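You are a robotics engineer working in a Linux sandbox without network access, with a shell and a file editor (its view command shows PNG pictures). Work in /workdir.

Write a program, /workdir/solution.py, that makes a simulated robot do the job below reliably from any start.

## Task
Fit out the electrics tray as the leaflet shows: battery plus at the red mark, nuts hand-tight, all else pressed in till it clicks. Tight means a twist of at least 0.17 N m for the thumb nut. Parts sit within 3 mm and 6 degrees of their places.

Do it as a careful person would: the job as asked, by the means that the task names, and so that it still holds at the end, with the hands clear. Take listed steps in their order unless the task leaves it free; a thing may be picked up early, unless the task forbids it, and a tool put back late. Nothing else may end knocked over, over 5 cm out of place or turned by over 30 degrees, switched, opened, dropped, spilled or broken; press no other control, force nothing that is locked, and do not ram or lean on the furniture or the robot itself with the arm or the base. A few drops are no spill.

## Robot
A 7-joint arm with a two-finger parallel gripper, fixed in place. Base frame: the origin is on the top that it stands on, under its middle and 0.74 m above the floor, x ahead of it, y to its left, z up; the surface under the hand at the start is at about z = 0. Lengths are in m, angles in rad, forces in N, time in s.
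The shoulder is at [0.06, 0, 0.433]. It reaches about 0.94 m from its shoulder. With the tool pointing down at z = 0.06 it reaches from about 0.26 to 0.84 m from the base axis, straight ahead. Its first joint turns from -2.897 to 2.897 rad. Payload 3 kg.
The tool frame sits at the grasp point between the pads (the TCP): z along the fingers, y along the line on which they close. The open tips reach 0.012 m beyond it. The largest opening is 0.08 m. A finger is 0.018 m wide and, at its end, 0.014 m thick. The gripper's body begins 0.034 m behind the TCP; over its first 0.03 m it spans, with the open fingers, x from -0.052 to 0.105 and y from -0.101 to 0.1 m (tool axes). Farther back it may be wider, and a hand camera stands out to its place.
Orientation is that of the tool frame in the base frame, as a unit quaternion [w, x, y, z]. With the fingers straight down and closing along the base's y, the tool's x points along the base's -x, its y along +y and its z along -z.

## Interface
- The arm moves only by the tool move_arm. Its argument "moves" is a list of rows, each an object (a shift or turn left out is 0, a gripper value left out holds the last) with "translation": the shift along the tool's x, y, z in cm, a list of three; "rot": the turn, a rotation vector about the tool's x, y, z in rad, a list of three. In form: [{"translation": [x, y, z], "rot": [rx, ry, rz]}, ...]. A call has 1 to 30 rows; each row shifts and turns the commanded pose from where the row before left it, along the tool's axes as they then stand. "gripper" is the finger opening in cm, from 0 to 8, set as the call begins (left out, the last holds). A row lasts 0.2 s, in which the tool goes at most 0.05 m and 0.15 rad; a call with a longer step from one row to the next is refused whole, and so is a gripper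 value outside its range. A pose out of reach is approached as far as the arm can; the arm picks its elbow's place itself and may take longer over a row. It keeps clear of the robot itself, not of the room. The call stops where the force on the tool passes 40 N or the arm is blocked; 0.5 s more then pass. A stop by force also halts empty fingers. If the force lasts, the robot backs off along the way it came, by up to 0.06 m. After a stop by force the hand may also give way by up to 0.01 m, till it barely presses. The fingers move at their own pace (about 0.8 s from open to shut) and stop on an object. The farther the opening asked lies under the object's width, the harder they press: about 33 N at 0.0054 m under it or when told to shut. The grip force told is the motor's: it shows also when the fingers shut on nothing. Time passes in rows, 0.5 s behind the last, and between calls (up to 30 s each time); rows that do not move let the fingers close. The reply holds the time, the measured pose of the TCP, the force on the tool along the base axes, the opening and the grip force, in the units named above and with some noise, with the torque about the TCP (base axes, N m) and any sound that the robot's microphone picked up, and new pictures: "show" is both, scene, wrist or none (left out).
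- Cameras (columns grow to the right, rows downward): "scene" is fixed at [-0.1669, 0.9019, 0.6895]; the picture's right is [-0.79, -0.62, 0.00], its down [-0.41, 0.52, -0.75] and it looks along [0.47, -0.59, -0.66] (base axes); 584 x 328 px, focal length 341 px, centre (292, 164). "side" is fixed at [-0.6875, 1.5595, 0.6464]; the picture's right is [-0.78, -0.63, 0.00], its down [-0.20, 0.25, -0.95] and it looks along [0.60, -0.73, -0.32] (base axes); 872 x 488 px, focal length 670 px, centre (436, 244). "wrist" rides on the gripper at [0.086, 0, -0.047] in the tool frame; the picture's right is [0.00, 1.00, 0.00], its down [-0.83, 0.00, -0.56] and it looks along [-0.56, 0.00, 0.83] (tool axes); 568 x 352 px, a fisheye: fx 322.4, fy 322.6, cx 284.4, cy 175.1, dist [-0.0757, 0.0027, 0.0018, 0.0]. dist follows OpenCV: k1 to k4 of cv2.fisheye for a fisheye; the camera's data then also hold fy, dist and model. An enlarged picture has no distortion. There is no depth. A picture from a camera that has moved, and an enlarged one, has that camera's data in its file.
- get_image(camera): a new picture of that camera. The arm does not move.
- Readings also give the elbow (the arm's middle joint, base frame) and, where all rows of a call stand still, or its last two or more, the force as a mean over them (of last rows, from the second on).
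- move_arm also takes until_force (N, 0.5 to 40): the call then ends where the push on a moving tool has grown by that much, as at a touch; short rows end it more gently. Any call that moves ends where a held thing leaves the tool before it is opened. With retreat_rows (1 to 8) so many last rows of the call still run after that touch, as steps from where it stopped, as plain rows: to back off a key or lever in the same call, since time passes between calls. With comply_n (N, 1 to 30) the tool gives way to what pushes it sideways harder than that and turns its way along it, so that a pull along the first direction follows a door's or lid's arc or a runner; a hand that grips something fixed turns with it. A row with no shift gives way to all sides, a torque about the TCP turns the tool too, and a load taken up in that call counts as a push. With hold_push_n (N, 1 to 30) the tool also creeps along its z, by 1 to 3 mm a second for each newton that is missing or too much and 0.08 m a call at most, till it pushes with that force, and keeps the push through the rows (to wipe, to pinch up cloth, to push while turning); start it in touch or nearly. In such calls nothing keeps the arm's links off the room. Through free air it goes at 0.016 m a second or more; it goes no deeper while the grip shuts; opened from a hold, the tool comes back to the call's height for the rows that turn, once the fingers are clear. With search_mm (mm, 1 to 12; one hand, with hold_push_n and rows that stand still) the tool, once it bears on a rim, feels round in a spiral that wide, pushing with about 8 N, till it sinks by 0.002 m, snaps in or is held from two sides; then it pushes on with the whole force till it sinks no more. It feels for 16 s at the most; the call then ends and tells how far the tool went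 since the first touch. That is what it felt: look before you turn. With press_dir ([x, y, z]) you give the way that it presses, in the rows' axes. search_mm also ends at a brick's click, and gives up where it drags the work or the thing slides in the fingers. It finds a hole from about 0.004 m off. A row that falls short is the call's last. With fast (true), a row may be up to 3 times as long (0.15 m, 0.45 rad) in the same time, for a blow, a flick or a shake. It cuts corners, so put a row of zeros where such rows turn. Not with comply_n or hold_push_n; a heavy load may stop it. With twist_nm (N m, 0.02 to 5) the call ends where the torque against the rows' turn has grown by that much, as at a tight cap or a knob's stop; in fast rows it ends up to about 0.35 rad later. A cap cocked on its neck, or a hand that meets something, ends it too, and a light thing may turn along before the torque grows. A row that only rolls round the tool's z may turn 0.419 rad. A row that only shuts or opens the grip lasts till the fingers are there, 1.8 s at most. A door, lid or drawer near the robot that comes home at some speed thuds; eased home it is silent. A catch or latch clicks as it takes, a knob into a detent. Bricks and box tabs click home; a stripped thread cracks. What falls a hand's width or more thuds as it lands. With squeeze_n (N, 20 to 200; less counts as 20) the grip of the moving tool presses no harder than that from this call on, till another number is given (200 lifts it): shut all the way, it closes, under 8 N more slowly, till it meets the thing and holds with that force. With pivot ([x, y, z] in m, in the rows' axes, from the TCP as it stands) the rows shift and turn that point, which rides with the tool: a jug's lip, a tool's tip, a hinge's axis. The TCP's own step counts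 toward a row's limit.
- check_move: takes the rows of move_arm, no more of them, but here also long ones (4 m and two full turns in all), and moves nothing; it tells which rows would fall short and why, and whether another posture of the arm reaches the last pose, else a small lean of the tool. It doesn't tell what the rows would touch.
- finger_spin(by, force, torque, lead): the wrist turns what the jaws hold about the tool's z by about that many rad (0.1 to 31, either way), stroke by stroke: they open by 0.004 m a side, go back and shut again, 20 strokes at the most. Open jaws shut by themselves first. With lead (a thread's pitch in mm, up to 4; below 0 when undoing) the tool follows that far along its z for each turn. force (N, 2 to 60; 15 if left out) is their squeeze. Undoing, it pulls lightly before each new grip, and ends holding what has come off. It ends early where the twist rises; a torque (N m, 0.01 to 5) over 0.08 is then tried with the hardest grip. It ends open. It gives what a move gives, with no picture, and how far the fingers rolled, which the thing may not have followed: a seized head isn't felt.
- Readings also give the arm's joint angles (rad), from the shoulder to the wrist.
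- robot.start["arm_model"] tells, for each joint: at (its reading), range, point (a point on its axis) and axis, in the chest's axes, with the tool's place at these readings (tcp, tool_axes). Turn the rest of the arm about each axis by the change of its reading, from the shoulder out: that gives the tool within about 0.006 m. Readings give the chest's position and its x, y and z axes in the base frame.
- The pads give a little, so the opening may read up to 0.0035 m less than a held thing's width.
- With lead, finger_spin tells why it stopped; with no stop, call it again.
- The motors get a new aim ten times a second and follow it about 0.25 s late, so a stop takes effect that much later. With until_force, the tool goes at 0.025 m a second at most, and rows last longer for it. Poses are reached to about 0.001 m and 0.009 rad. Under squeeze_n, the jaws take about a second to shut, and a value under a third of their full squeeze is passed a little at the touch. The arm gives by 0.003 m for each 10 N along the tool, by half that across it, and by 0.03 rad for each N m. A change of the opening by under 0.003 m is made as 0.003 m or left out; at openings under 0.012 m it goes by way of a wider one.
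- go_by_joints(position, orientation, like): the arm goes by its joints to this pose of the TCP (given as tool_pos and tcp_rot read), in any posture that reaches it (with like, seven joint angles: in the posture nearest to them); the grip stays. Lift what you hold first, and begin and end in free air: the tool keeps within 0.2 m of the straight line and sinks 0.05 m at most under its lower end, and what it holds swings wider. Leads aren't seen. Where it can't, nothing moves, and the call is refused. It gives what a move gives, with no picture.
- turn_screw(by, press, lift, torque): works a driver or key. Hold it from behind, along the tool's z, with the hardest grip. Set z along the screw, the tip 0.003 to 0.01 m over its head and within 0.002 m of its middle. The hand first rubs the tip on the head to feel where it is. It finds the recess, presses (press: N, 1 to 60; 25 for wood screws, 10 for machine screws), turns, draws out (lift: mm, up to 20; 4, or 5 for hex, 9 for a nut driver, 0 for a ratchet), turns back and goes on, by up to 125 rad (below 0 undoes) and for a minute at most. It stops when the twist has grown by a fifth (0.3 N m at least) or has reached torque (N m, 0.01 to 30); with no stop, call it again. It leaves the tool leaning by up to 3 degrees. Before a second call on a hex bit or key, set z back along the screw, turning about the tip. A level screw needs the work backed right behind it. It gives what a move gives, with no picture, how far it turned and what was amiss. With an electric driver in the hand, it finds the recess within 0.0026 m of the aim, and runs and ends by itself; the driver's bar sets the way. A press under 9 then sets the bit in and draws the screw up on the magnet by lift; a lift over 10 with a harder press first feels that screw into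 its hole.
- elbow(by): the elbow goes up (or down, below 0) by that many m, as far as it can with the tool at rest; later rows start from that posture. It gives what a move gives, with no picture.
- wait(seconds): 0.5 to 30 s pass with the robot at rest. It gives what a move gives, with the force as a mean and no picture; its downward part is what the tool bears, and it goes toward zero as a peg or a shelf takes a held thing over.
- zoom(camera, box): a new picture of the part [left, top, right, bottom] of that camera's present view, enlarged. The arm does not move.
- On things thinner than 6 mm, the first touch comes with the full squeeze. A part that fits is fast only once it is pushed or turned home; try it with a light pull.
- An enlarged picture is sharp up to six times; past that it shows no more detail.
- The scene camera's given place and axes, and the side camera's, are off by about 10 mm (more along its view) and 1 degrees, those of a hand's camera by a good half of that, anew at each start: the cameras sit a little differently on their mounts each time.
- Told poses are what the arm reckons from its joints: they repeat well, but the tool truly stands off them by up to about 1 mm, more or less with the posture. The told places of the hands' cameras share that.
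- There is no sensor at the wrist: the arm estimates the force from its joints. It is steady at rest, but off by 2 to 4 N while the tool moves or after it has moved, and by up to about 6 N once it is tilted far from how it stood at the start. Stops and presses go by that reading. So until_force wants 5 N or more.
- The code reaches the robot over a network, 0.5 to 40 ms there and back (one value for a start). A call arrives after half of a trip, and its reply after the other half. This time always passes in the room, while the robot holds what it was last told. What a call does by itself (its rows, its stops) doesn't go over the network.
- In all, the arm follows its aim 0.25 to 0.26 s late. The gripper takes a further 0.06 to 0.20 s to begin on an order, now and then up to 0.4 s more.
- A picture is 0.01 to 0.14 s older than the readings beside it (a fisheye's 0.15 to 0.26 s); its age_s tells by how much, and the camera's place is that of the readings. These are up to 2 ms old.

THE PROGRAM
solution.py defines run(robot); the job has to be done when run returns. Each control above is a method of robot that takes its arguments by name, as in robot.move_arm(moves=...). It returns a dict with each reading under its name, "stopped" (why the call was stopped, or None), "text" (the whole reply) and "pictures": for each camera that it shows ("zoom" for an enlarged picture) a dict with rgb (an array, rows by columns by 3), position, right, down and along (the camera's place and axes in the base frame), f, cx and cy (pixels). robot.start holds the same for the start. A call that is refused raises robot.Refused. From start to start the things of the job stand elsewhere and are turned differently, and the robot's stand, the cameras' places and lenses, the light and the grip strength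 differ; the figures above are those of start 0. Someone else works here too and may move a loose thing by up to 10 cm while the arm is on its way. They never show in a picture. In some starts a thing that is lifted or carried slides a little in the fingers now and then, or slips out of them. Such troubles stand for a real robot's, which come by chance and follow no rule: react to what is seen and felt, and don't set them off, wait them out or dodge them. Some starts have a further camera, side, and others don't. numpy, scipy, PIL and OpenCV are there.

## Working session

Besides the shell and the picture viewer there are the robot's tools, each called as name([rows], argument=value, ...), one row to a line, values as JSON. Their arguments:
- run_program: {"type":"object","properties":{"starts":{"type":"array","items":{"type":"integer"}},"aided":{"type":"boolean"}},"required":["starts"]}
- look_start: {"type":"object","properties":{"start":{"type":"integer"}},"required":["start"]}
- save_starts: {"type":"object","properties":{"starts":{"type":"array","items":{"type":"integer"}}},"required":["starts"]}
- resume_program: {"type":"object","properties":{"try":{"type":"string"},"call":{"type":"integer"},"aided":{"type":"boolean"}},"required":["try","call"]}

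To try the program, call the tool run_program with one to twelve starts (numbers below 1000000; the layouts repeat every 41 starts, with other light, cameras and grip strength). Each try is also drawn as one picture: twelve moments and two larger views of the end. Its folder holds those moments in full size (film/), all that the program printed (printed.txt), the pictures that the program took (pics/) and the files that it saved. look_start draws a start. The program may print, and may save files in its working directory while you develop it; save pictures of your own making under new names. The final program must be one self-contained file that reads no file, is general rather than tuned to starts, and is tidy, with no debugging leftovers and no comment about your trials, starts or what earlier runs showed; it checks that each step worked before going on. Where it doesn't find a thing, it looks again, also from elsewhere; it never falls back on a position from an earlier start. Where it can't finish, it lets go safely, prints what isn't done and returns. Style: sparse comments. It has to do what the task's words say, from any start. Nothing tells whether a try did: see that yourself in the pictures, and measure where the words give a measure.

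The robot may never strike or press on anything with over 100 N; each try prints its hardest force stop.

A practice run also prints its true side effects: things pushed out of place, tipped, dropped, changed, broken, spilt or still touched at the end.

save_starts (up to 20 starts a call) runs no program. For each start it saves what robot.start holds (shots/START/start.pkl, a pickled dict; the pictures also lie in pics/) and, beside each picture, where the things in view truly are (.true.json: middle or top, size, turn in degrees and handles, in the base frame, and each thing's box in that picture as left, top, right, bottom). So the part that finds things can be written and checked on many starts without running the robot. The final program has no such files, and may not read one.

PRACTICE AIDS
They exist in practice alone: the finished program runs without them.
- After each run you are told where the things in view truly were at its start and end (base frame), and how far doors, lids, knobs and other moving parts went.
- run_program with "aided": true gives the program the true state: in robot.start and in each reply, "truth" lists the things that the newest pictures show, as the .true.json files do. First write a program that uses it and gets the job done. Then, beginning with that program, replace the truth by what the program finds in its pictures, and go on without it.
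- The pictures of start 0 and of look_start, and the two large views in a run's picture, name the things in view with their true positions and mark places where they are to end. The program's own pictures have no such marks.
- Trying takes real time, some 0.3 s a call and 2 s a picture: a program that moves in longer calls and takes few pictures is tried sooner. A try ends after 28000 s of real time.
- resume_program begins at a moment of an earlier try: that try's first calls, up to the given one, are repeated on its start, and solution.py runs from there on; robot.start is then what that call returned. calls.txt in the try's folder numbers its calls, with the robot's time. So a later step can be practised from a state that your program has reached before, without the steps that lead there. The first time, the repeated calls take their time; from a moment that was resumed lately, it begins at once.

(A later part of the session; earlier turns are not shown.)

```bash
cd /workdir; sed -n 283,432p src/62_planner.py; grep -n "def fit" -A14 src/30_seeing.py; grep -n "def support" -A16 src/30_seeing.py; grep -n "def ground_level" -A8 src/*.py
```

```text
    def goal_costs(self, part, goal, G, without=()):
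        """The part's end poses for each grip; their first costs; and the slower costs of room and of the arm's strain."""
        if goal:
            obstacles, length = self.around(part, *without), goal.entry + 12 - goal.T[2, 3]
            return (*goal.poses(G), lambda P, width: passage(P, width, UP, obstacles, length=length), self.strain)
        ends, left = rest_poses(part.kind, G)
        tilt = np.arccos(np.clip(-(ends[..., 2, :3] * G[:, None, :3, 2]).sum(-1), -1, 1))
        prior = np.where(tilt < 1.06, STEP + left + np.minimum(left, STEP) * 0.5 * part.moves + 0.4 * tilt ** 2, np.inf)
        return ends, prior, lambda P, width: passage(shifted(P, UP * 0.4), width, UP, Boxes(), FLOOR, 0), lambda P: 0.3

    def choose(self, part, grips, goal, left, limit, without):
        """The best pairing of a grip with one of the part's poses at the goal."""
        ends, prior, room, strain = self.goal_costs(part, goal, grips.G, without)
        count = prior.shape[1]

        def tools(index):
            i, j = np.divmod(index, count)
            return ends[i, j] @ grips.G[i], grips.width[i]

        extras = [lambda index: grips.access(index // count), lambda index: room(*tools(index)),
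                  lambda index: self.strain(grips.P[index // count], grips.ways[index // count]) + strain(tools(index)[0])]
        best, cost = cheapest((prior + left + grips.cost[:, None]).ravel(), extras, limit)
        if best is None:
            return Plan()
        i, j = divmod(best, count)
        return Plan(cost, part=part, P=grips.P[i], G=grips.G[i], width=grips.width[i], way=grips.ways[i],
                    flush=grips.flush[i], end=ends[i, j], goal=goal)

    def pinch(self, part, T, seat, without=(), limit=25.0, skew=True, goals=None):
        """The best way to take the part from T towards the seat, or out of the way if there is no seat."""
        goals = dict.fromkeys(goals, 0) if goals else self.goals(part, seat)
        rebate = STEP + 1 if part.kind in FUSES.values() and T[2, 2] < 0.6 else 0
        best, limit = Plan(), limit + rebate
        for skewed in (False, True)[:1 + skew]:
            if best.cost < STEP + 5 + rebate:
                break
            grips = Grips(part.kind, T, self.around(part, *without), skewed)
            for goal, left in goals.items():
                if len(grips.G) and (not skewed or not goal or goal.kind is COVER):
                    most = min(limit, best.cost, 12 + rebate if goal else np.inf)
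                    best = cheaper(best, self.choose(part, grips, goal, left, most, without))
        best.cost -= rebate
        return best

    def ending(self, part, width, seat):
        """Where to take the part that is held."""
        best = Plan()
        for goal, left in self.goals(part, seat).items():
            ends, prior, room, strain = self.goal_costs(part, goal, part.centred[None])
            P = ends[0] @ part.centred
            prior = prior[0] + left + (0.1 * norm(P[:, :3, 0] - self.arm.T[:3, 0]) if goal else STEP)
            i, cost = cheapest(prior, [lambda i: room(P[i], width), lambda i: strain(P[i])], best.cost)
            if i is not None:
                best = Plan(cost, end=ends[0, i], goal=goal)
        return best

    def free_spots(self, part, end, start, seat):
        """Places on a floor with room for the part, apart from each other, and their costs."""
        spots = floor_of((-440, 460, -260, 200), 20).reshape(-1, 3)
        size = norm(carry(end, part.kind.corners)[:, :2]).max()
        edge = rot(2, around(8))[:, :, 0] * (size + 10)
        flat = (ground_level(spots[:, None] + edge) == spots[:, 2:]).all(1)
        room = self.around(part).distance(spots + UP * 8).min(1) - size
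        reach = norm(spots[:, :2] - self.arm.base[:2, 3])
        way = norm(spots - start) + (norm(spots - seat.T[:3, 3]) if seat else 0)
        cost = 20 / np.clip(room, 1, 70) + ((reach - 510) / 150) ** 2 + way / 500 + 0.5 * (spots[:, 2] == PLATE_TOP)
        cost += np.maximum(-150 - spots[:, 1], 0) / 60
        cost[~flat | (room < 12)] = np.inf
        if not seat:
            cost += 3 * (spots[:, 2] == PLATE_TOP) + 3 * (norm(spots - start) < 110)
        found = []
        while len(found) < 14 and cost.min() < np.inf:
            found.append((spots[cost.argmin()], cost.min()))
            cost[norm(spots - found[-1][0]) < 55] = np.inf
        return found

    def free_spot(self, part, end, width, start, seat):
        """Where to set down the part, which end gives on a floor, so that the next step is easy."""
        end = shifted(end, -UP * clearance(fingers(width, width + 6) + HAND, end @ part.G, FLOOR, 0).min())
        spots = self.free_spots(part, end, start, seat)
        T = np.reshape([pose(spot, rot(2, around(16))) @ end for spot, _ in spots], (-1, 4, 4))
        cost = np.repeat([c for _, c in spots], 16) + passage(shifted(T @ part.G, UP * 0.4), width, UP, self.around(part), spare=3)
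        cost += [self.strain(P) if c < np.inf else 0 for P, c in zip(T @ part.G, cost)]
        if not np.isfinite(cost).any():
            raise Trouble('there is no free spot for the ' + part.kind.name)
        best, least = T[cost.argmin()], np.inf
        for looked in range(16 if seat else 0):
            i = cost.argmin()
            if cost[i] + max(1.5, 0.7 * looked) >= least or cost[i] == np.inf:
                break
            total = cost[i] + self.pinch(part, T[i], seat, limit=min(least - cost[i], 25), skew=False).cost
            best, least = (T[i], total) if total < least else (best, least)
            cost[i] = np.inf
            cost += 0.5 * (abs(T - T[i])[:, :3, :3].max((1, 2)) < 0.5) + 0.2 * (norm(T[:, :3, 3] - T[i, :3, 3]) < 40)
        return best

    def shove(self, part, seat, without=(), limit=25.0):
        """The best push with shut fingers that brings the part to where it can be pinched."""
        kind, T = part.kind, part.T
        obstacles, corners = self.around(part, *without), carry(T, kind.corners)
        low, middle = corners[:, 2].min(), kind.middle(T)
        level = T[:3, abs(T[2, :3]).argmin()]
        heights = np.unique(np.minimum((1, 6, 11, 17), np.ptp(corners[:, 2]) - 3.5))
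        best = Plan(limit)
        for heading in np.arctan2(level[1], level[0]) + around(4 if kind.radius > 40 else 8):
            d = rot(2, heading)[:, 0]
            far = np.arange(0, 100, 2.0)
            gaps = clearance(kind.boxes, shifted(T, np.outer(far, d) + UP), obstacles + GROUND).min(1)
            free = (gaps > min(gaps[0], 0.9) - 0.5) & (ground_level(middle + np.outer(far + 12, d)) >= low - 2)
            longest = far[np.cumprod(free).sum() - 1]
            yaw, tilt, height = grid(around(4), steps(0.98, 0.07), heights).T
            R = tool(heading + yaw, tilt)
            P = pose(middle * (1, 1, 0) + np.outer(low + height + abs(R[:, 2]) @ (9, 14, TIP), UP), R)
            P = shifted(P, -R[:, :, 2] * (1, 1, 0) * TIP - d * (middle @ d - (corners @ d).min() + 40))
            for _ in range(5):
                P = shifted(P, np.outer(clearance(fingers(0, 0), P, kind.boxes.at(T), 40).min(1) - 2.5, d))
            ways = np.where(abs(tilt[:, None]) > 0.1, -R[:, :, 2], UP)
            ease, tight = STEP + 2 + 2 * abs(tilt) + 0.05 * height, passage(P, 0, ways, obstacles, spare=0)
            done = 0
            for length in sorted({min(v, longest) for v in (12, 22, 34, 48, 66, 90)} - {0, 2, 4}):
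                for part_way in np.arange(length + 2.5, done, -8):
                    k = ease + tight < best.cost
                    tight[k] = np.maximum(tight[k], passage(shifted(P[k], d * part_way), 0, UP, obstacles, length=0, spare=0))
                done = length
                i, total = cheapest(ease + tight, [lambda i: self.strain(P[i], ways[i])], best.cost - 1)
                if i is None:
                    break
                total += length / 40
                total += self.pinch(part, shifted(T, d * length), seat, without, best.cost - total).cost
                if total < best.cost:
                    best = Plan(total, part=part, P=P[i], way=ways[i], push=d * (length + 2.5))
        return best if best.cost < limit else Plan()

    def cramp(self, part, poses, obstacles):
        """A rough measure of how hard it is to pinch the part at each of the poses."""
        grips, middles = Grips(part.kind, part.T, Boxes(), False), part.kind.middle(poses)
        costs = grips.cost + grips.access(np.arange(len(grips.G)))
        order = np.argsort(costs)
        order = order[np.sort(np.unique(np.round(3 * grips.G[order, :3, 1:3]), axis=0, return_index=True)[1])]
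        least = np.full(len(poses), 16.0)
        for i in order[:48]:
            k = np.nonzero(least > costs[i] + 0.5)[0]
            P = poses[k] @ grips.G[i]
            least[k] = np.minimum(least[k], grips.cost[i] + passage(P, grips.width[i], -P[:, :3, 2], obstacles))
        reach = norm(middles[:, :2] - self.arm.base[:2, 3])
        return (least + 60 / np.clip(obstacles.distance(middles).min(1) - part.kind.core.min(), 12, 70)
                + 400 / np.clip(self.scenery.distance(middles + 50 * UP).min(1), 10, 150)
                + np.maximum(abs(reach - 520) - 180, 0) / 20)

348:def fit(shape, patches, T, spread, reaches, centre=np.zeros(3)):
349-    cameras = inv(np.array([patch.view.T for patch in patches]))
350-    return moved(T, align(shape, patches, lambda x: cameras @ moved(T, x, centre), spread, reaches), centre)
351-
352-
353-def support(shape, patches, T):
354-    """How much of the shape the pictures confirm at this pose, and how much of it should show."""
355-    good = due = 0.0
356-    for patch in patches:
357-        M = inv(patch.view.T) @ T
358-        m = patch.marks(shape, M, 0.9)
359-        if m:
360-            good += (m['weight'] * m['quality'] / (1 + (m['offset'] * m['mm'] / 0.6) ** 4)).sum()
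361-            due += m['weight'].sum()
362-        index, p, _, weight, _ = patch.showing(shape, M, True)
353:def support(shape, patches, T):
354-    """How much of the shape the pictures confirm at this pose, and how much of it should show."""
355-    good = due = 0.0
356-    for patch in patches:
357-        M = inv(patch.view.T) @ T
358-        m = patch.marks(shape, M, 0.9)
359-        if m:
360-            good += (m['weight'] * m['quality'] / (1 + (m['offset'] * m['mm'] / 0.6) ** 4)).sum()
361-            due += m['weight'].sum()
362-        index, p, _, weight, _ = patch.showing(shape, M, True)
363-        if len(index):
364-            beliefs = sample(patch.beliefs, patch.pixel(p)[:, None])[:, 0] / 255
365-            good += weight @ np.where(shape.toned[index], beliefs[:, 1], beliefs[:, 0])
366-            due += weight.sum()
367-    return good, due
368-
369-
src/47_search.py:23:def ground_level(points, things=Boxes()):
src/47_search.py-24-    """The height of the floor, or of a broad and level thing on it, under each point."""
src/47_search.py-25-    broad = (things.T[:, 2, 2] > 0.99) & (things.h.min(1) > 11) & (things.h[:, 0] > 50) & (things.T[:, 2, 3] < 80)
src/47_search.py-26-    floors = GROUND + Boxes(things.T[broad], things.h[broad])
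src/47_search.py-27-    inside = (abs(floors.local(points)) <= floors.h)[..., :2].all(-1)
src/47_search.py-28-    return (inside * (floors.T[:, 2, 3] + floors.h[:, 2])).max(-1)
src/47_search.py-29-
src/47_search.py-30-
src/47_search.py-31-def level_with(kind, T):
```

```bash
cd /workdir; sed -n 60,200p src/30_seeing.py; grep -n "nominal" src/*.py; cat dev/ed.py
```

```text
        self.add(np.linspace(a, b, count), t=along, n1=normal, n2=normal, out=np.cross(along, normal),
                 kind=self.MARK, toned=False, weight=2 * weight / count, fillet=0)
        return self

    def circle(self, r, z, x, y, n1, n2, kind, toned, weight=1.0):
        a = around(max(12, int(2 * PI * r / self.step)))
        radial = np.c_[np.cos(a), np.sin(a), 0 * a]
        n1, n2 = (radial * n[0] + UP * n[1] for n in (n1, n2))
        self.add(radial * r + (x, y, z), t=np.cross(UP, radial), n1=n1, n2=n2,
                 out=radial if kind == self.FLAT else unit(n1 + n2), kind=kind, toned=toned,
                 weight=weight * 2 * PI * r / len(a), fillet=0)

    def ring(self, d, z, x=0, y=0, facing=1, toned=False, weight=1.0):
        self.circle(d / 2, z, x, y, (0, facing), (0, facing), self.FLAT, toned, weight)
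        return self

    def turned(self, profile, x=0, y=0, toned=True):
        """A solid of revolution; the profile lists (diameter, z) from the foot up."""
        rz = np.array(profile, float) / (2, 1)
        normals = [(0, -1)] + [unit(np.array([v[1], -v[0]])) for v in np.diff(rz, axis=0)] + [(0, 1)]
        for i, (r, z) in enumerate(rz):
            self.circle(r, z, x, y, normals[i], normals[i + 1], self.CREASE, toned)
        for (r, z0), (r1, z1) in zip(rz, rz[1:]):
            if r == r1:
                self.solids += Boxes.drum(1.84 * r, (z0, z1), x, y)
                for a in around(32):
                    n, n1, n2 = rot(2, a + np.array([0, -PI / 32, PI / 32]))[:, :, 0]
                    self.edge(n * r + (x, y, z0), n * r + (x, y, z1), n1, n2, n, self.SMOOTH, toned)
                radial = rot(2, around(10))[:, :, 0]
                for z in self.spaced(z1 - z0) + (z0 + z1) / 2:
                    self.face(radial * r + (x, y, z), radial, 2 * PI * r * (z1 - z0) / len(self.spaced(z1 - z0)), toned)
        for (r, z), facing in ((rz[0], -UP), (rz[-1], UP)):
            self.face(rot(2, around(6))[:, :, 0] * 0.7 * r + (x, y, z), facing, PI * r * r, toned)
        return self

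    def seen_from(self, eye):
        """Which samples show from the eye (or from each of several), and which lie on the outline."""
        sight = eye[..., None, :] - self.p
        a, b = (sight * self.n1).sum(-1) > 0, (sight * self.n2).sum(-1) > 0
        shown = np.where(self.kind == self.SMOOTH, a != b, a | b)
        index = np.nonzero(shown)
        eyes = np.broadcast_to(eye[..., None, :], sight.shape)[index]
        shown[index] = ~self.solids.hide(self.p[index[-1]], eyes)
        return shown, (a != b) | (self.kind == self.FLAT)


def sample(image, uv):
    uv = uv.astype(np.float32)
    flat = uv.reshape(len(uv), -1, 2)
    return cv2.remap(image, flat, None, cv2.INTER_LINEAR, borderMode=cv2.BORDER_REPLICATE).reshape(
        uv.shape[:-1] + image.shape[2:])


class View:
    """Enlarged wrist pictures from one place, joined into one pinhole picture."""

    def __init__(self, pictures, told, opening):
        first = pictures[0]
        self.told, self.opening = told, opening
        axes = Rotation.from_matrix(np.transpose([first['right'], first['down'], first['along']])).as_matrix()
        self.mount = pose(np.array(first['position']) * 1000, axes)
        self.f = min(p['f'] for p in pictures)
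        frames = np.array([(np.array([[0, 0], p['rgb'].shape[1::-1]]) - (p['cx'], p['cy'])) / p['f']
                           for p in pictures]) * self.f
        corner = frames[:, 0].min(0)
        size = tuple(int(v) for v in np.round(frames[:, 1].max(0) - corner))
        self.c = -corner - 0.5
        total, weight = np.zeros(size[::-1] + (3,), np.float32), np.zeros(size[::-1], np.float32)
        for p, frame in zip(pictures, frames):
            k = self.f / p['f']
            M = np.c_[np.eye(2) * k, frame[0] - corner + 0.5 * k - 0.5]
            ramps = [np.minimum(np.arange(n) + 1, n - np.arange(n)) for n in p['rgb'].shape[:2]]
            w = cv2.warpAffine(np.outer(*ramps).astype(np.float32), M, size)
            total += cv2.warpAffine(p['rgb'], M, size, borderMode=cv2.BORDER_REPLICATE) * w[..., None]
            weight += w
        self.valid = (weight > 0).astype(np.uint8)
        self.rgb = (total / np.maximum(weight, 1e-6)[..., None] + 0.5).astype(np.uint8)
        self.T, self.middle = self.mount, None
        self.blockers = Boxes()
        self.gains = np.ones(3, np.float32)

    @property
    def eye(self):
        return self.T[:3, 3]

    def pixel(self, points):
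        """Pixels of points that are given in the camera's frame."""
        return points[..., :2] / np.maximum(points[..., 2:], 1) * self.f + self.c

    def project(self, points):
        return self.pixel(carry(inv(self.T), points))

    def holds(self, uv):
        size = np.array(self.valid.shape[::-1])
        i = np.clip(uv, 0, size - 1).astype(int)
        return ((uv > 2) & (uv < size - 3)).all(-1) & (self.valid[i[..., 1], i[..., 0]] > 0)

    def on_level(self, uv, z):
        rays = np.c_[(np.reshape(uv, (-1, 2)) - self.c) / self.f, np.ones(np.size(uv) // 2)] @ self.T[:3, :3].T
        return self.eye + rays * ((z - self.eye[2]) / rays[:, 2])[:, None]

    def plan(self, xs, ys, z):
        """The picture laid flat on the level z, and where it is valid."""
        X, Y = np.meshgrid(xs, ys)
        uv = self.project(np.stack([X, Y, np.broadcast_to(z, X.shape)], -1))
        return sample(self.rgb, uv), self.holds(uv)


HUES = {'red': [(1, 0.55, -0.24)],
        'orange': [(1.6, -0.15, -0.55), (-1, -0.55, 0.3)],
        'yellow': [(-1.5, -1, -0.3), (1, 0, 0.15), (-3, 0, 0.55)],
        'brass': [(-0.6, -1.3, -0.5), (-2, 0, 0.75), (2, 0, 0)],
        'green': [(-0.8, -0.5, -0.25), (-1, 0, -0.08), (0, -1, 0.25)],
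        'blue': [(-0.6, 0.7, -0.22)]}
WHEEL = {'red': -0.14, 'orange': -1.08, 'yellow': -1.42, 'green': -2.39, 'blue': 2.19}


def tone(rgb, colour):
    """Above zero where a white-balanced picture has the colour."""
    if colour == 'bright':
        return np.log(rgb.max(-1) + 14)
    level = np.log(rgb + (16 if colour in HUES else 4))
    u, v = level[..., 0] - level[..., 1], level[..., 2] - level[..., 1]
    if colour in HUES:
        return np.clip(np.min([a * u + b * v + c for a, b, c in HUES[colour]], 0), -0.35, 0.6)
    grey = np.maximum(1.6 * (0.14 - np.hypot(u, v)), -0.45)
    return grey if colour == 'grey' else np.maximum(grey, 0.6 * np.minimum(3.5 - level[..., 0], 0.5))


def belief(tones):
    return np.clip(0.5 + tones * 5, 0, 1)


class Patch:
    """The piece of a view round one thing, at a fixed number of mm to a pixel."""
    BINS, FINE = 8, 2048

    def __init__(self, view, centre, radius, colour, grain=0.3, blockers=Boxes(), accent='grey'):
        self.view = view
        self.blockers = view.blockers + blockers
        middle = carry(inv(view.T), [centre])[0]
src/50_station.py:239:        self.nominal = self.arm.base
src/50_station.py:243:        self.leaflet, stand = leaflet, STAND.at(self.nominal)
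src/70_lookout.py:33:        self.arm.base = self.nominal
src/70_lookout.py:35:        self.arm.base = self.relate(view, self.boxes() + self.load.at(self.arm.T)) @ self.nominal
src/70_lookout.py:36:        slip = (carry(self.arm.base @ inv(self.nominal), [view.middle])[0] - view.middle) * (1, 1, 0)
src/70_lookout.py:37:        self.nominal = shifted(self.nominal, 0.5 * slip * (norm(slip) > 1.8))
src/70_lookout.py:76:        self.loose, self.arm.base = ANYWHERE, self.nominal
def sub(f,a,b,n=1):
    import glob
    p=glob.glob('/workdir/src/%s*'%f)[0]; s=open(p).read(); assert s.count(a)>=1,(f,a); assert n!=1 or s.count(a)==1,(f,a,s.count(a)); open(p,'w').write(s.replace(a,b))
def cut(f,a,b,new):
    import glob
    p=glob.glob('/workdir/src/%s*'%f)[0]; s=open(p).read(); assert s.count(a)==1,(f,a,s.count(a)); i=s.index(a); j=s.index(b,i+1) if b else len(s); open(p,'w').write(s[:i]+new+s[j:])
```

```bash
cd /workdir; grep -n "view .* drift\|######" runs/050_start156/log.txt | awk '$2>880' | sed -e 's/ (\([0-9]*\), \([0-9]*\))//' | cut -c1-120 | sed -n 1,110p
```

```text
525: 884 1195  view 126 drift [-0.7 -1.2  0.3] tool [-115.8  -50.2   72.4]/y-179,t1
530: 896 1208  view 127 drift [-0.8 -1.3 -0. ] tool [-109.5  -49.2   86.3]/y-180,t-4
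535: 900 1214  view 128 drift [-1.  -0.7 -0. ] tool [-57.  -72.7 171.5]/y-269,t-5
536: 903 1218  view 129 drift [-1.1 -1.1  0.3] tool [-33.6 -47.6 171.8]/y-180,t-5
543: 903 1218 ###### [fuse cover -58] rss 330
546: 909 1224  view 130 drift [0.6 0.6 1. ] tool [409.7  53.7 280.5]/y-134,t-17
547: 915 1228  view 131 drift [0.6 0.9 1.3] tool [231.3  36.  226.8]/y-59,t-17
551: 919 1237  view 132 drift [0.3 0.9 0.5] tool [281.7 -50.4  71.3]/y-239,t34
556: 931 1256  view 133 drift [0.4 1.1 1.1] tool [239.2   8.9 195.9]/y-108,t-25
557: 935 1259  view 134 drift [0.7 0.7 0.4] tool [142.3 -62.  180.4]/y0,t-16
561: 939 1264  view 135 drift [1.1 0.6 0.2] tool [246.8 -51.5  71.2]/y-60,t-34
566: 951 1278  view 136 drift [0.6 1.1 1.1] tool [178.1   6.1 181.7]/y-59,t-17
567: 957 1281  view 137 drift [0.9 0.8 1.1] tool [334.7  60.2 280.1]/y-134,t-17
571: 961 1289  view 138 drift [0.8 0.4 0.8] tool [244.1 -67.9  76.1]/y-239,t17
576: 973 1305  view 139 drift [1.1 1.1 0.9] tool [222.8  15.3 181. ]/y-96,t-17
577: 977 1308  view 140 drift [0.4 0.6 0.3] tool [139.5 -61.  180.9]/y0,t-17
581: 981 1317  view 141 drift [0.4 0.5 0.4] tool [174.8 -52.1 118.4]/y-189,t40
585: 989 1327 view 142 drift [0.6 0.5 0.3] tool [175.3 -51.7  73.4]/y-189,t39
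589: 994 1333  view 143 drift [-1.2 -0.9 -0.2] tool [-111.8  -51.4   91.7]/y-180,t41
593:1007 1349  view 144 drift [-1.4 -1.1  0.1] tool [-106.4  -47.5  126.7]/y-181,t40
599:1016 1360   view 145 drift [-0.8 -0.9  0.1] tool [-57.1 -48.5 129.8]/y-180,t0
606:1027 1374   view 146 drift [-0.7 -0.9  0.3] tool [-57.8 -47.8 129.1]/y-179,t0
613:1035 1386   view 147 drift [-0.5 -0.8  0.4] tool [-57.8 -48.  129.4]/y-179,t0
618:1039 1389  view 148 drift [-0.7 -0.9  0.4] tool [-60.2 -47.7 128.4]/y-180,t0
624:1051 1402  view 149 drift [-0.9 -0.5  0.3] tool [-57.6 -49.   75. ]/y-180,t0
629:1063 1417  view 150 drift [-0.9 -0.9  0.2] tool [-70.1 -50.5 109.4]/y-179,t3
633:1063 1417 ###### [relay -100] rss 330
636:1068 1424  view 151 drift [1.2 0.9 0.1] tool [121.7 147.9  97.5]/y89,t-7
641:1082 1441  view 152 drift [-0.8 -0.5 -0.6] tool [-94.1   2.1  89.5]/y-180,t-7
647:1092 1455  view 153 drift [-1.  -0.1 -0.4] tool [-89.2   1.4 101.7]/y-179,t-6
654:1105 1471   view 154 drift [-0.3 -0.7  0.9] tool [-99.    3.3 119.1]/y-209,t0
657:1105 1471 ###### [relay -35] rss 330
659:1109 1477  view 155 drift [ 0.5  1.  -0.4] tool [383.9  48.3 128.2]/y-209,t-5
660:1112 1484  view 156 drift [1.  0.5 0.4] tool [381.2  77.1 126.8]/y-89,t-17
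664:1116 1489  view 157 drift [-0.7 -0.1  0.1] tool [378.   48.9  75.9]/y-149,t-7
671:1126 1505  view 158 drift [0. 0. 0.] tool [443.5 177.8  42.4]/y-45,t14
678:1138 1521  view 159 drift [0. 0. 0.] tool [437.3 183.3  72.9]/y-224,t52
684:1149 1538  view 160 drift [-0.4  0.   0.3] tool [439.7 191.2  47.8]/y-90,t-37
690:1160 1553  view 161 drift [0. 0. 0.] tool [440.5 180.4  83.8]/y-269,t0
697:1175 1569  view 162 drift [0.5 0.3 0.1] tool [441.5 145.8 245.4]/y89,t2
698:1181 1574  view 163 drift [0.8 0.8 0.4] tool [499.8 216.3 237.4]/y-149,t-5
702:1186 1584  view 164 drift [0. 0. 0.] tool [523.2 199.4  63.9]/y6,t0
708:1196 1600  view 165 drift [0. 0. 0.] tool [436.7 176.3  34.2]/y-225,t0
715:1208 1615  view 166 drift [ 0.   0.2 -0.2] tool [442.9 183.7  70.3]/y-134,t-30
721:1219 1632  view 167 drift [0. 0. 0.] tool [433.8 185.7  48.2]/y-224,t59
726:1230 1645  view 168 drift [-0.2  0.1 -0. ] tool [439.7 179.9  83.6]/y-45,t0
731:1244 1666  view 169 drift [-1.1  0.4  0.4] tool [-35.7   4.4  87.2]/y-90,t0
736:1253 1678  view 170 drift [-1.1  0.4  0.4] tool [-34.3   3.8 103.1]/y-90,t-1
740:1253 1678 ###### [flasher 30] rss 369
742:1257 1682  view 171 drift [1.  0.8 0.6] tool [375.3 103.4 131. ]/y-90,t-5
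743:1260 1686  view 172 drift [-0.   0.5 -0.4] tool [376.6  96.2 130.2]/y-210,t-5
747:1264 1695  view 173 drift [1.5 0.2 0.9] tool [374.9  99.   73.5]/y13,t0
754:1278 1714  view 174 drift [0. 0. 0.] tool [439.3 179.3  37.1]/y-209,t-21
761:1290 1729  view 175 drift [0. 0. 0.] tool [435.6 182.2  68. ]/y-29,t-29
767:1303 1748  view 176 drift [0. 0. 0.] tool [437.4 183.4  51.2]/y-232,t59
773:1314 1763  view 177 drift [-0.4  0.2  0.5] tool [441.3 179.7  82.8]/y-195,t0
778:1328 1782  view 178 drift [-1.3  0.5  0.8] tool [28.8  2.6 85.8]/y60,t0
784:1338 1795  view 179 drift [-1.2  0.9  0.1] tool [ 30.4   2.6 101.8]/y60,t2
788:1338 1795 ###### [regulator 95] rss 1549
790:1342 1799  view 180 drift [ 0.8 -0.3  0.9] tool [297.4 106.2 154.4]/y60,t-5
791:1345 1806  view 181 drift [1.  0.5 0.8] tool [307.4 115.7 153.1]/y-178,t-5
795:1349 1811  view 182 drift [1.3 1.1 0.7] tool [299.9 114.6  90.1]/y-89,t0
800:1362 1826  view 183 drift [-0.8  1.   1. ] tool [ 92.8 -39.3  78.3]/y-89,t0
807:1376 1843  view 184 drift [-0.8  0.5  0.5] tool [ 96.1 -40.4 100.1]/y-90,t1
813:1386 1854   view 185 drift [-1.   0.5  1.2] tool [ 94.8 -40.2 122.6]/y-89,t0
816:1386 1854 ###### [ignition unit 95] rss 1549
819:1391 1859  view 186 drift [1.3 0.8 0.7] tool [175.4 161.8  98.5]/y-96,t7
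824:1405 1875  view 187 drift [1.5 0.3 0. ] tool [95.6 43.1 90.8]/y-89,t7
829:1416 1884  view 188 drift [1.5 0.4 0.1] tool [94.6 44.3 91.9]/y-89,t6
836:1429 1900  view 189 drift [1.6 0.8 0.3] tool [ 99.1  43.8 115.8]/y-90,t7
843:1438 1913   view 190 drift [1.3 1.  0.5] tool [ 94.8  58.3 140.7]/y-60,t0
850:1446 1924   view 191 drift [1.1 0.5 0.4] tool [ 95.1  57.7 140.7]/y-60,t0
857:1454 1936   view 192 drift [1.2 0.5 0.5] tool [ 95.2  57.8 140.5]/y-60,t0
862:1458 1942  view 193 drift [-0.9  0.5  0.4] tool [ 95.6  57.8 123.4]/y-179,t0
869:1470 1954  view 194 drift [-1.   0.4  0.3] tool [95.9 59.6 90.4]/y-179,t0
875:1482 1965  view 195 drift [-1.   0.4  0.5] tool [94.2 57.5 90.7]/y-180,t0
882:1493 1978  view 196 drift [-0.8  0.5  0.4] tool [94.6 57.  89.1]/y-181,t1
888:1503 1993  view 197 drift [-0.9  0.2  0.1] tool [ 95.8  56.5 114.8]/y-181,t2
892:1503 1993 ###### [battery -45] rss 1549
895:1508 1999  view 198 drift [0.9 0.7 0.9] tool [-263.3  111.1  164. ]/y-180,t0
900:1524 2019  view 199 drift [-1.1 -0.3  0.7] tool [-47.1  57.2 133.7]/y-179,t0
904:1532 2030  view 200 drift [-1.2 -0.2  0.9] tool [-44.4  57.  164.2]/y-180,t0
908:1532 2030 ###### [bar -45] rss 1549
911:1537 2035  view 201 drift [-0.2  0.5  0.3] tool [-170.   -69.1  111.6]/y-176,t0
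916:1547 2050  view 202 drift [-1.   0.6  0.5] tool [-45.2  69.5 160.2]/y-90,t0
920:1555 2061  view 203 drift [-0.5  0.5  0. ] tool [-44.4  70.6 198.4]/y-90,t-3
924:1555 2061 ###### [thumb nut -115] rss 1549
926:1559 2065  view 204 drift [ 1.2  0.2 -0.1] tool [-237.2   35.2  110.3]/y-102,t-5
927:1562 2070  view 205 drift [0.7 0.6 0.3] tool [-244.2   48.2  110.9]/y-210,t-5
929:1566 2076  view 206 drift [0.5 0.4 0.4] tool [-217.7   53.   108.7]/y28,t2
933:1571 2089  view 207 drift [0.8 0.4 0.7] tool [-236.7   42.7   62.3]/y3,t0
938:1584 2107  view 208 drift [ 0.4  0.4 -0.1] tool [-115.5   67.3  156.3]/y-209,t0
943:1592 2115  view 209 drift [-0.2  0.5 -0.1] tool [-114.5   64.5  157.1]/y-209,t0
950:1605 2130  view 210 drift [ 0.3  0.3 -0.2] tool [-112.9   67.1  168.7]/y-209,t0
955:1609 2134  view 211 drift [ 0.6  0.3 -0.2] tool [-111.4   68.2  173.4]/y-210,t0
961:1621 2146  view 212 drift [ 0.4  0.4 -0. ] tool [-114.6   68.   157.2]/y-209,t0
966:1632 2156  view 213 drift [ 0.3  0.5 -0. ] tool [-114.1   64.3  157.7]/y-209,t0
973:1643 2171  view 214 drift [ 0.4  0.1 -0.3] tool [-112.    66.6  169.7]/y-209,t0
978:1647 2175  view 215 drift [0.7 0.4 0. ] tool [-111.4   68.8  174.3]/y-209,t0
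984:1659 2187  view 216 drift [ 0.2  0.2 -0.1] tool [-114.4   68.4  156.5]/y-210,t0
989:1670 2197  view 217 drift [ 0.4  0.4 -0.2] tool [-114.    64.6  158.3]/y-209,t0
996:1681 2210  view 218 drift [ 0.6  0.4 -0.1] tool [-112.2   67.1  169.7]/y-209,t0
1001:1685 2214  view 219 drift [ 0.2  0.3 -0.2] tool [-112.4   68.   174. ]/y-211,t0
1006:1694 2226  view 220 drift [ 0.3  0.3 -0.4] tool [-114.7   67.   157.9]/y-210,t0
1011:1702 2234  view 221 drift [ 0.2  0.5 -0.2] tool [-114.2   65.4  159.1]/y-209,t0
1018:1713 2248  view 222 drift [ 0.6  0.4 -0. ] tool [-112.3   66.8  171.3]/y-209,t0
1023:1717 2252  view 223 drift [ 0.4  0.3 -0.2] tool [-111.9   67.4  173.3]/y-211,t0
1031:1730 2264  view 224 drift [-0.4  0.3 -0.1] tool [-54.2  33.  237.8]/y-211,t-5
1032:1734 2269  view 225 drift [-0.5  0.8 -0.1] tool [-111.1  137.1  237.6]/y-91,t-5
1035:1737 2278  view 226 drift [ 0.6  0.1 -0.1] tool [-357.3  -65.1  110.9]/y-91,t-5
```

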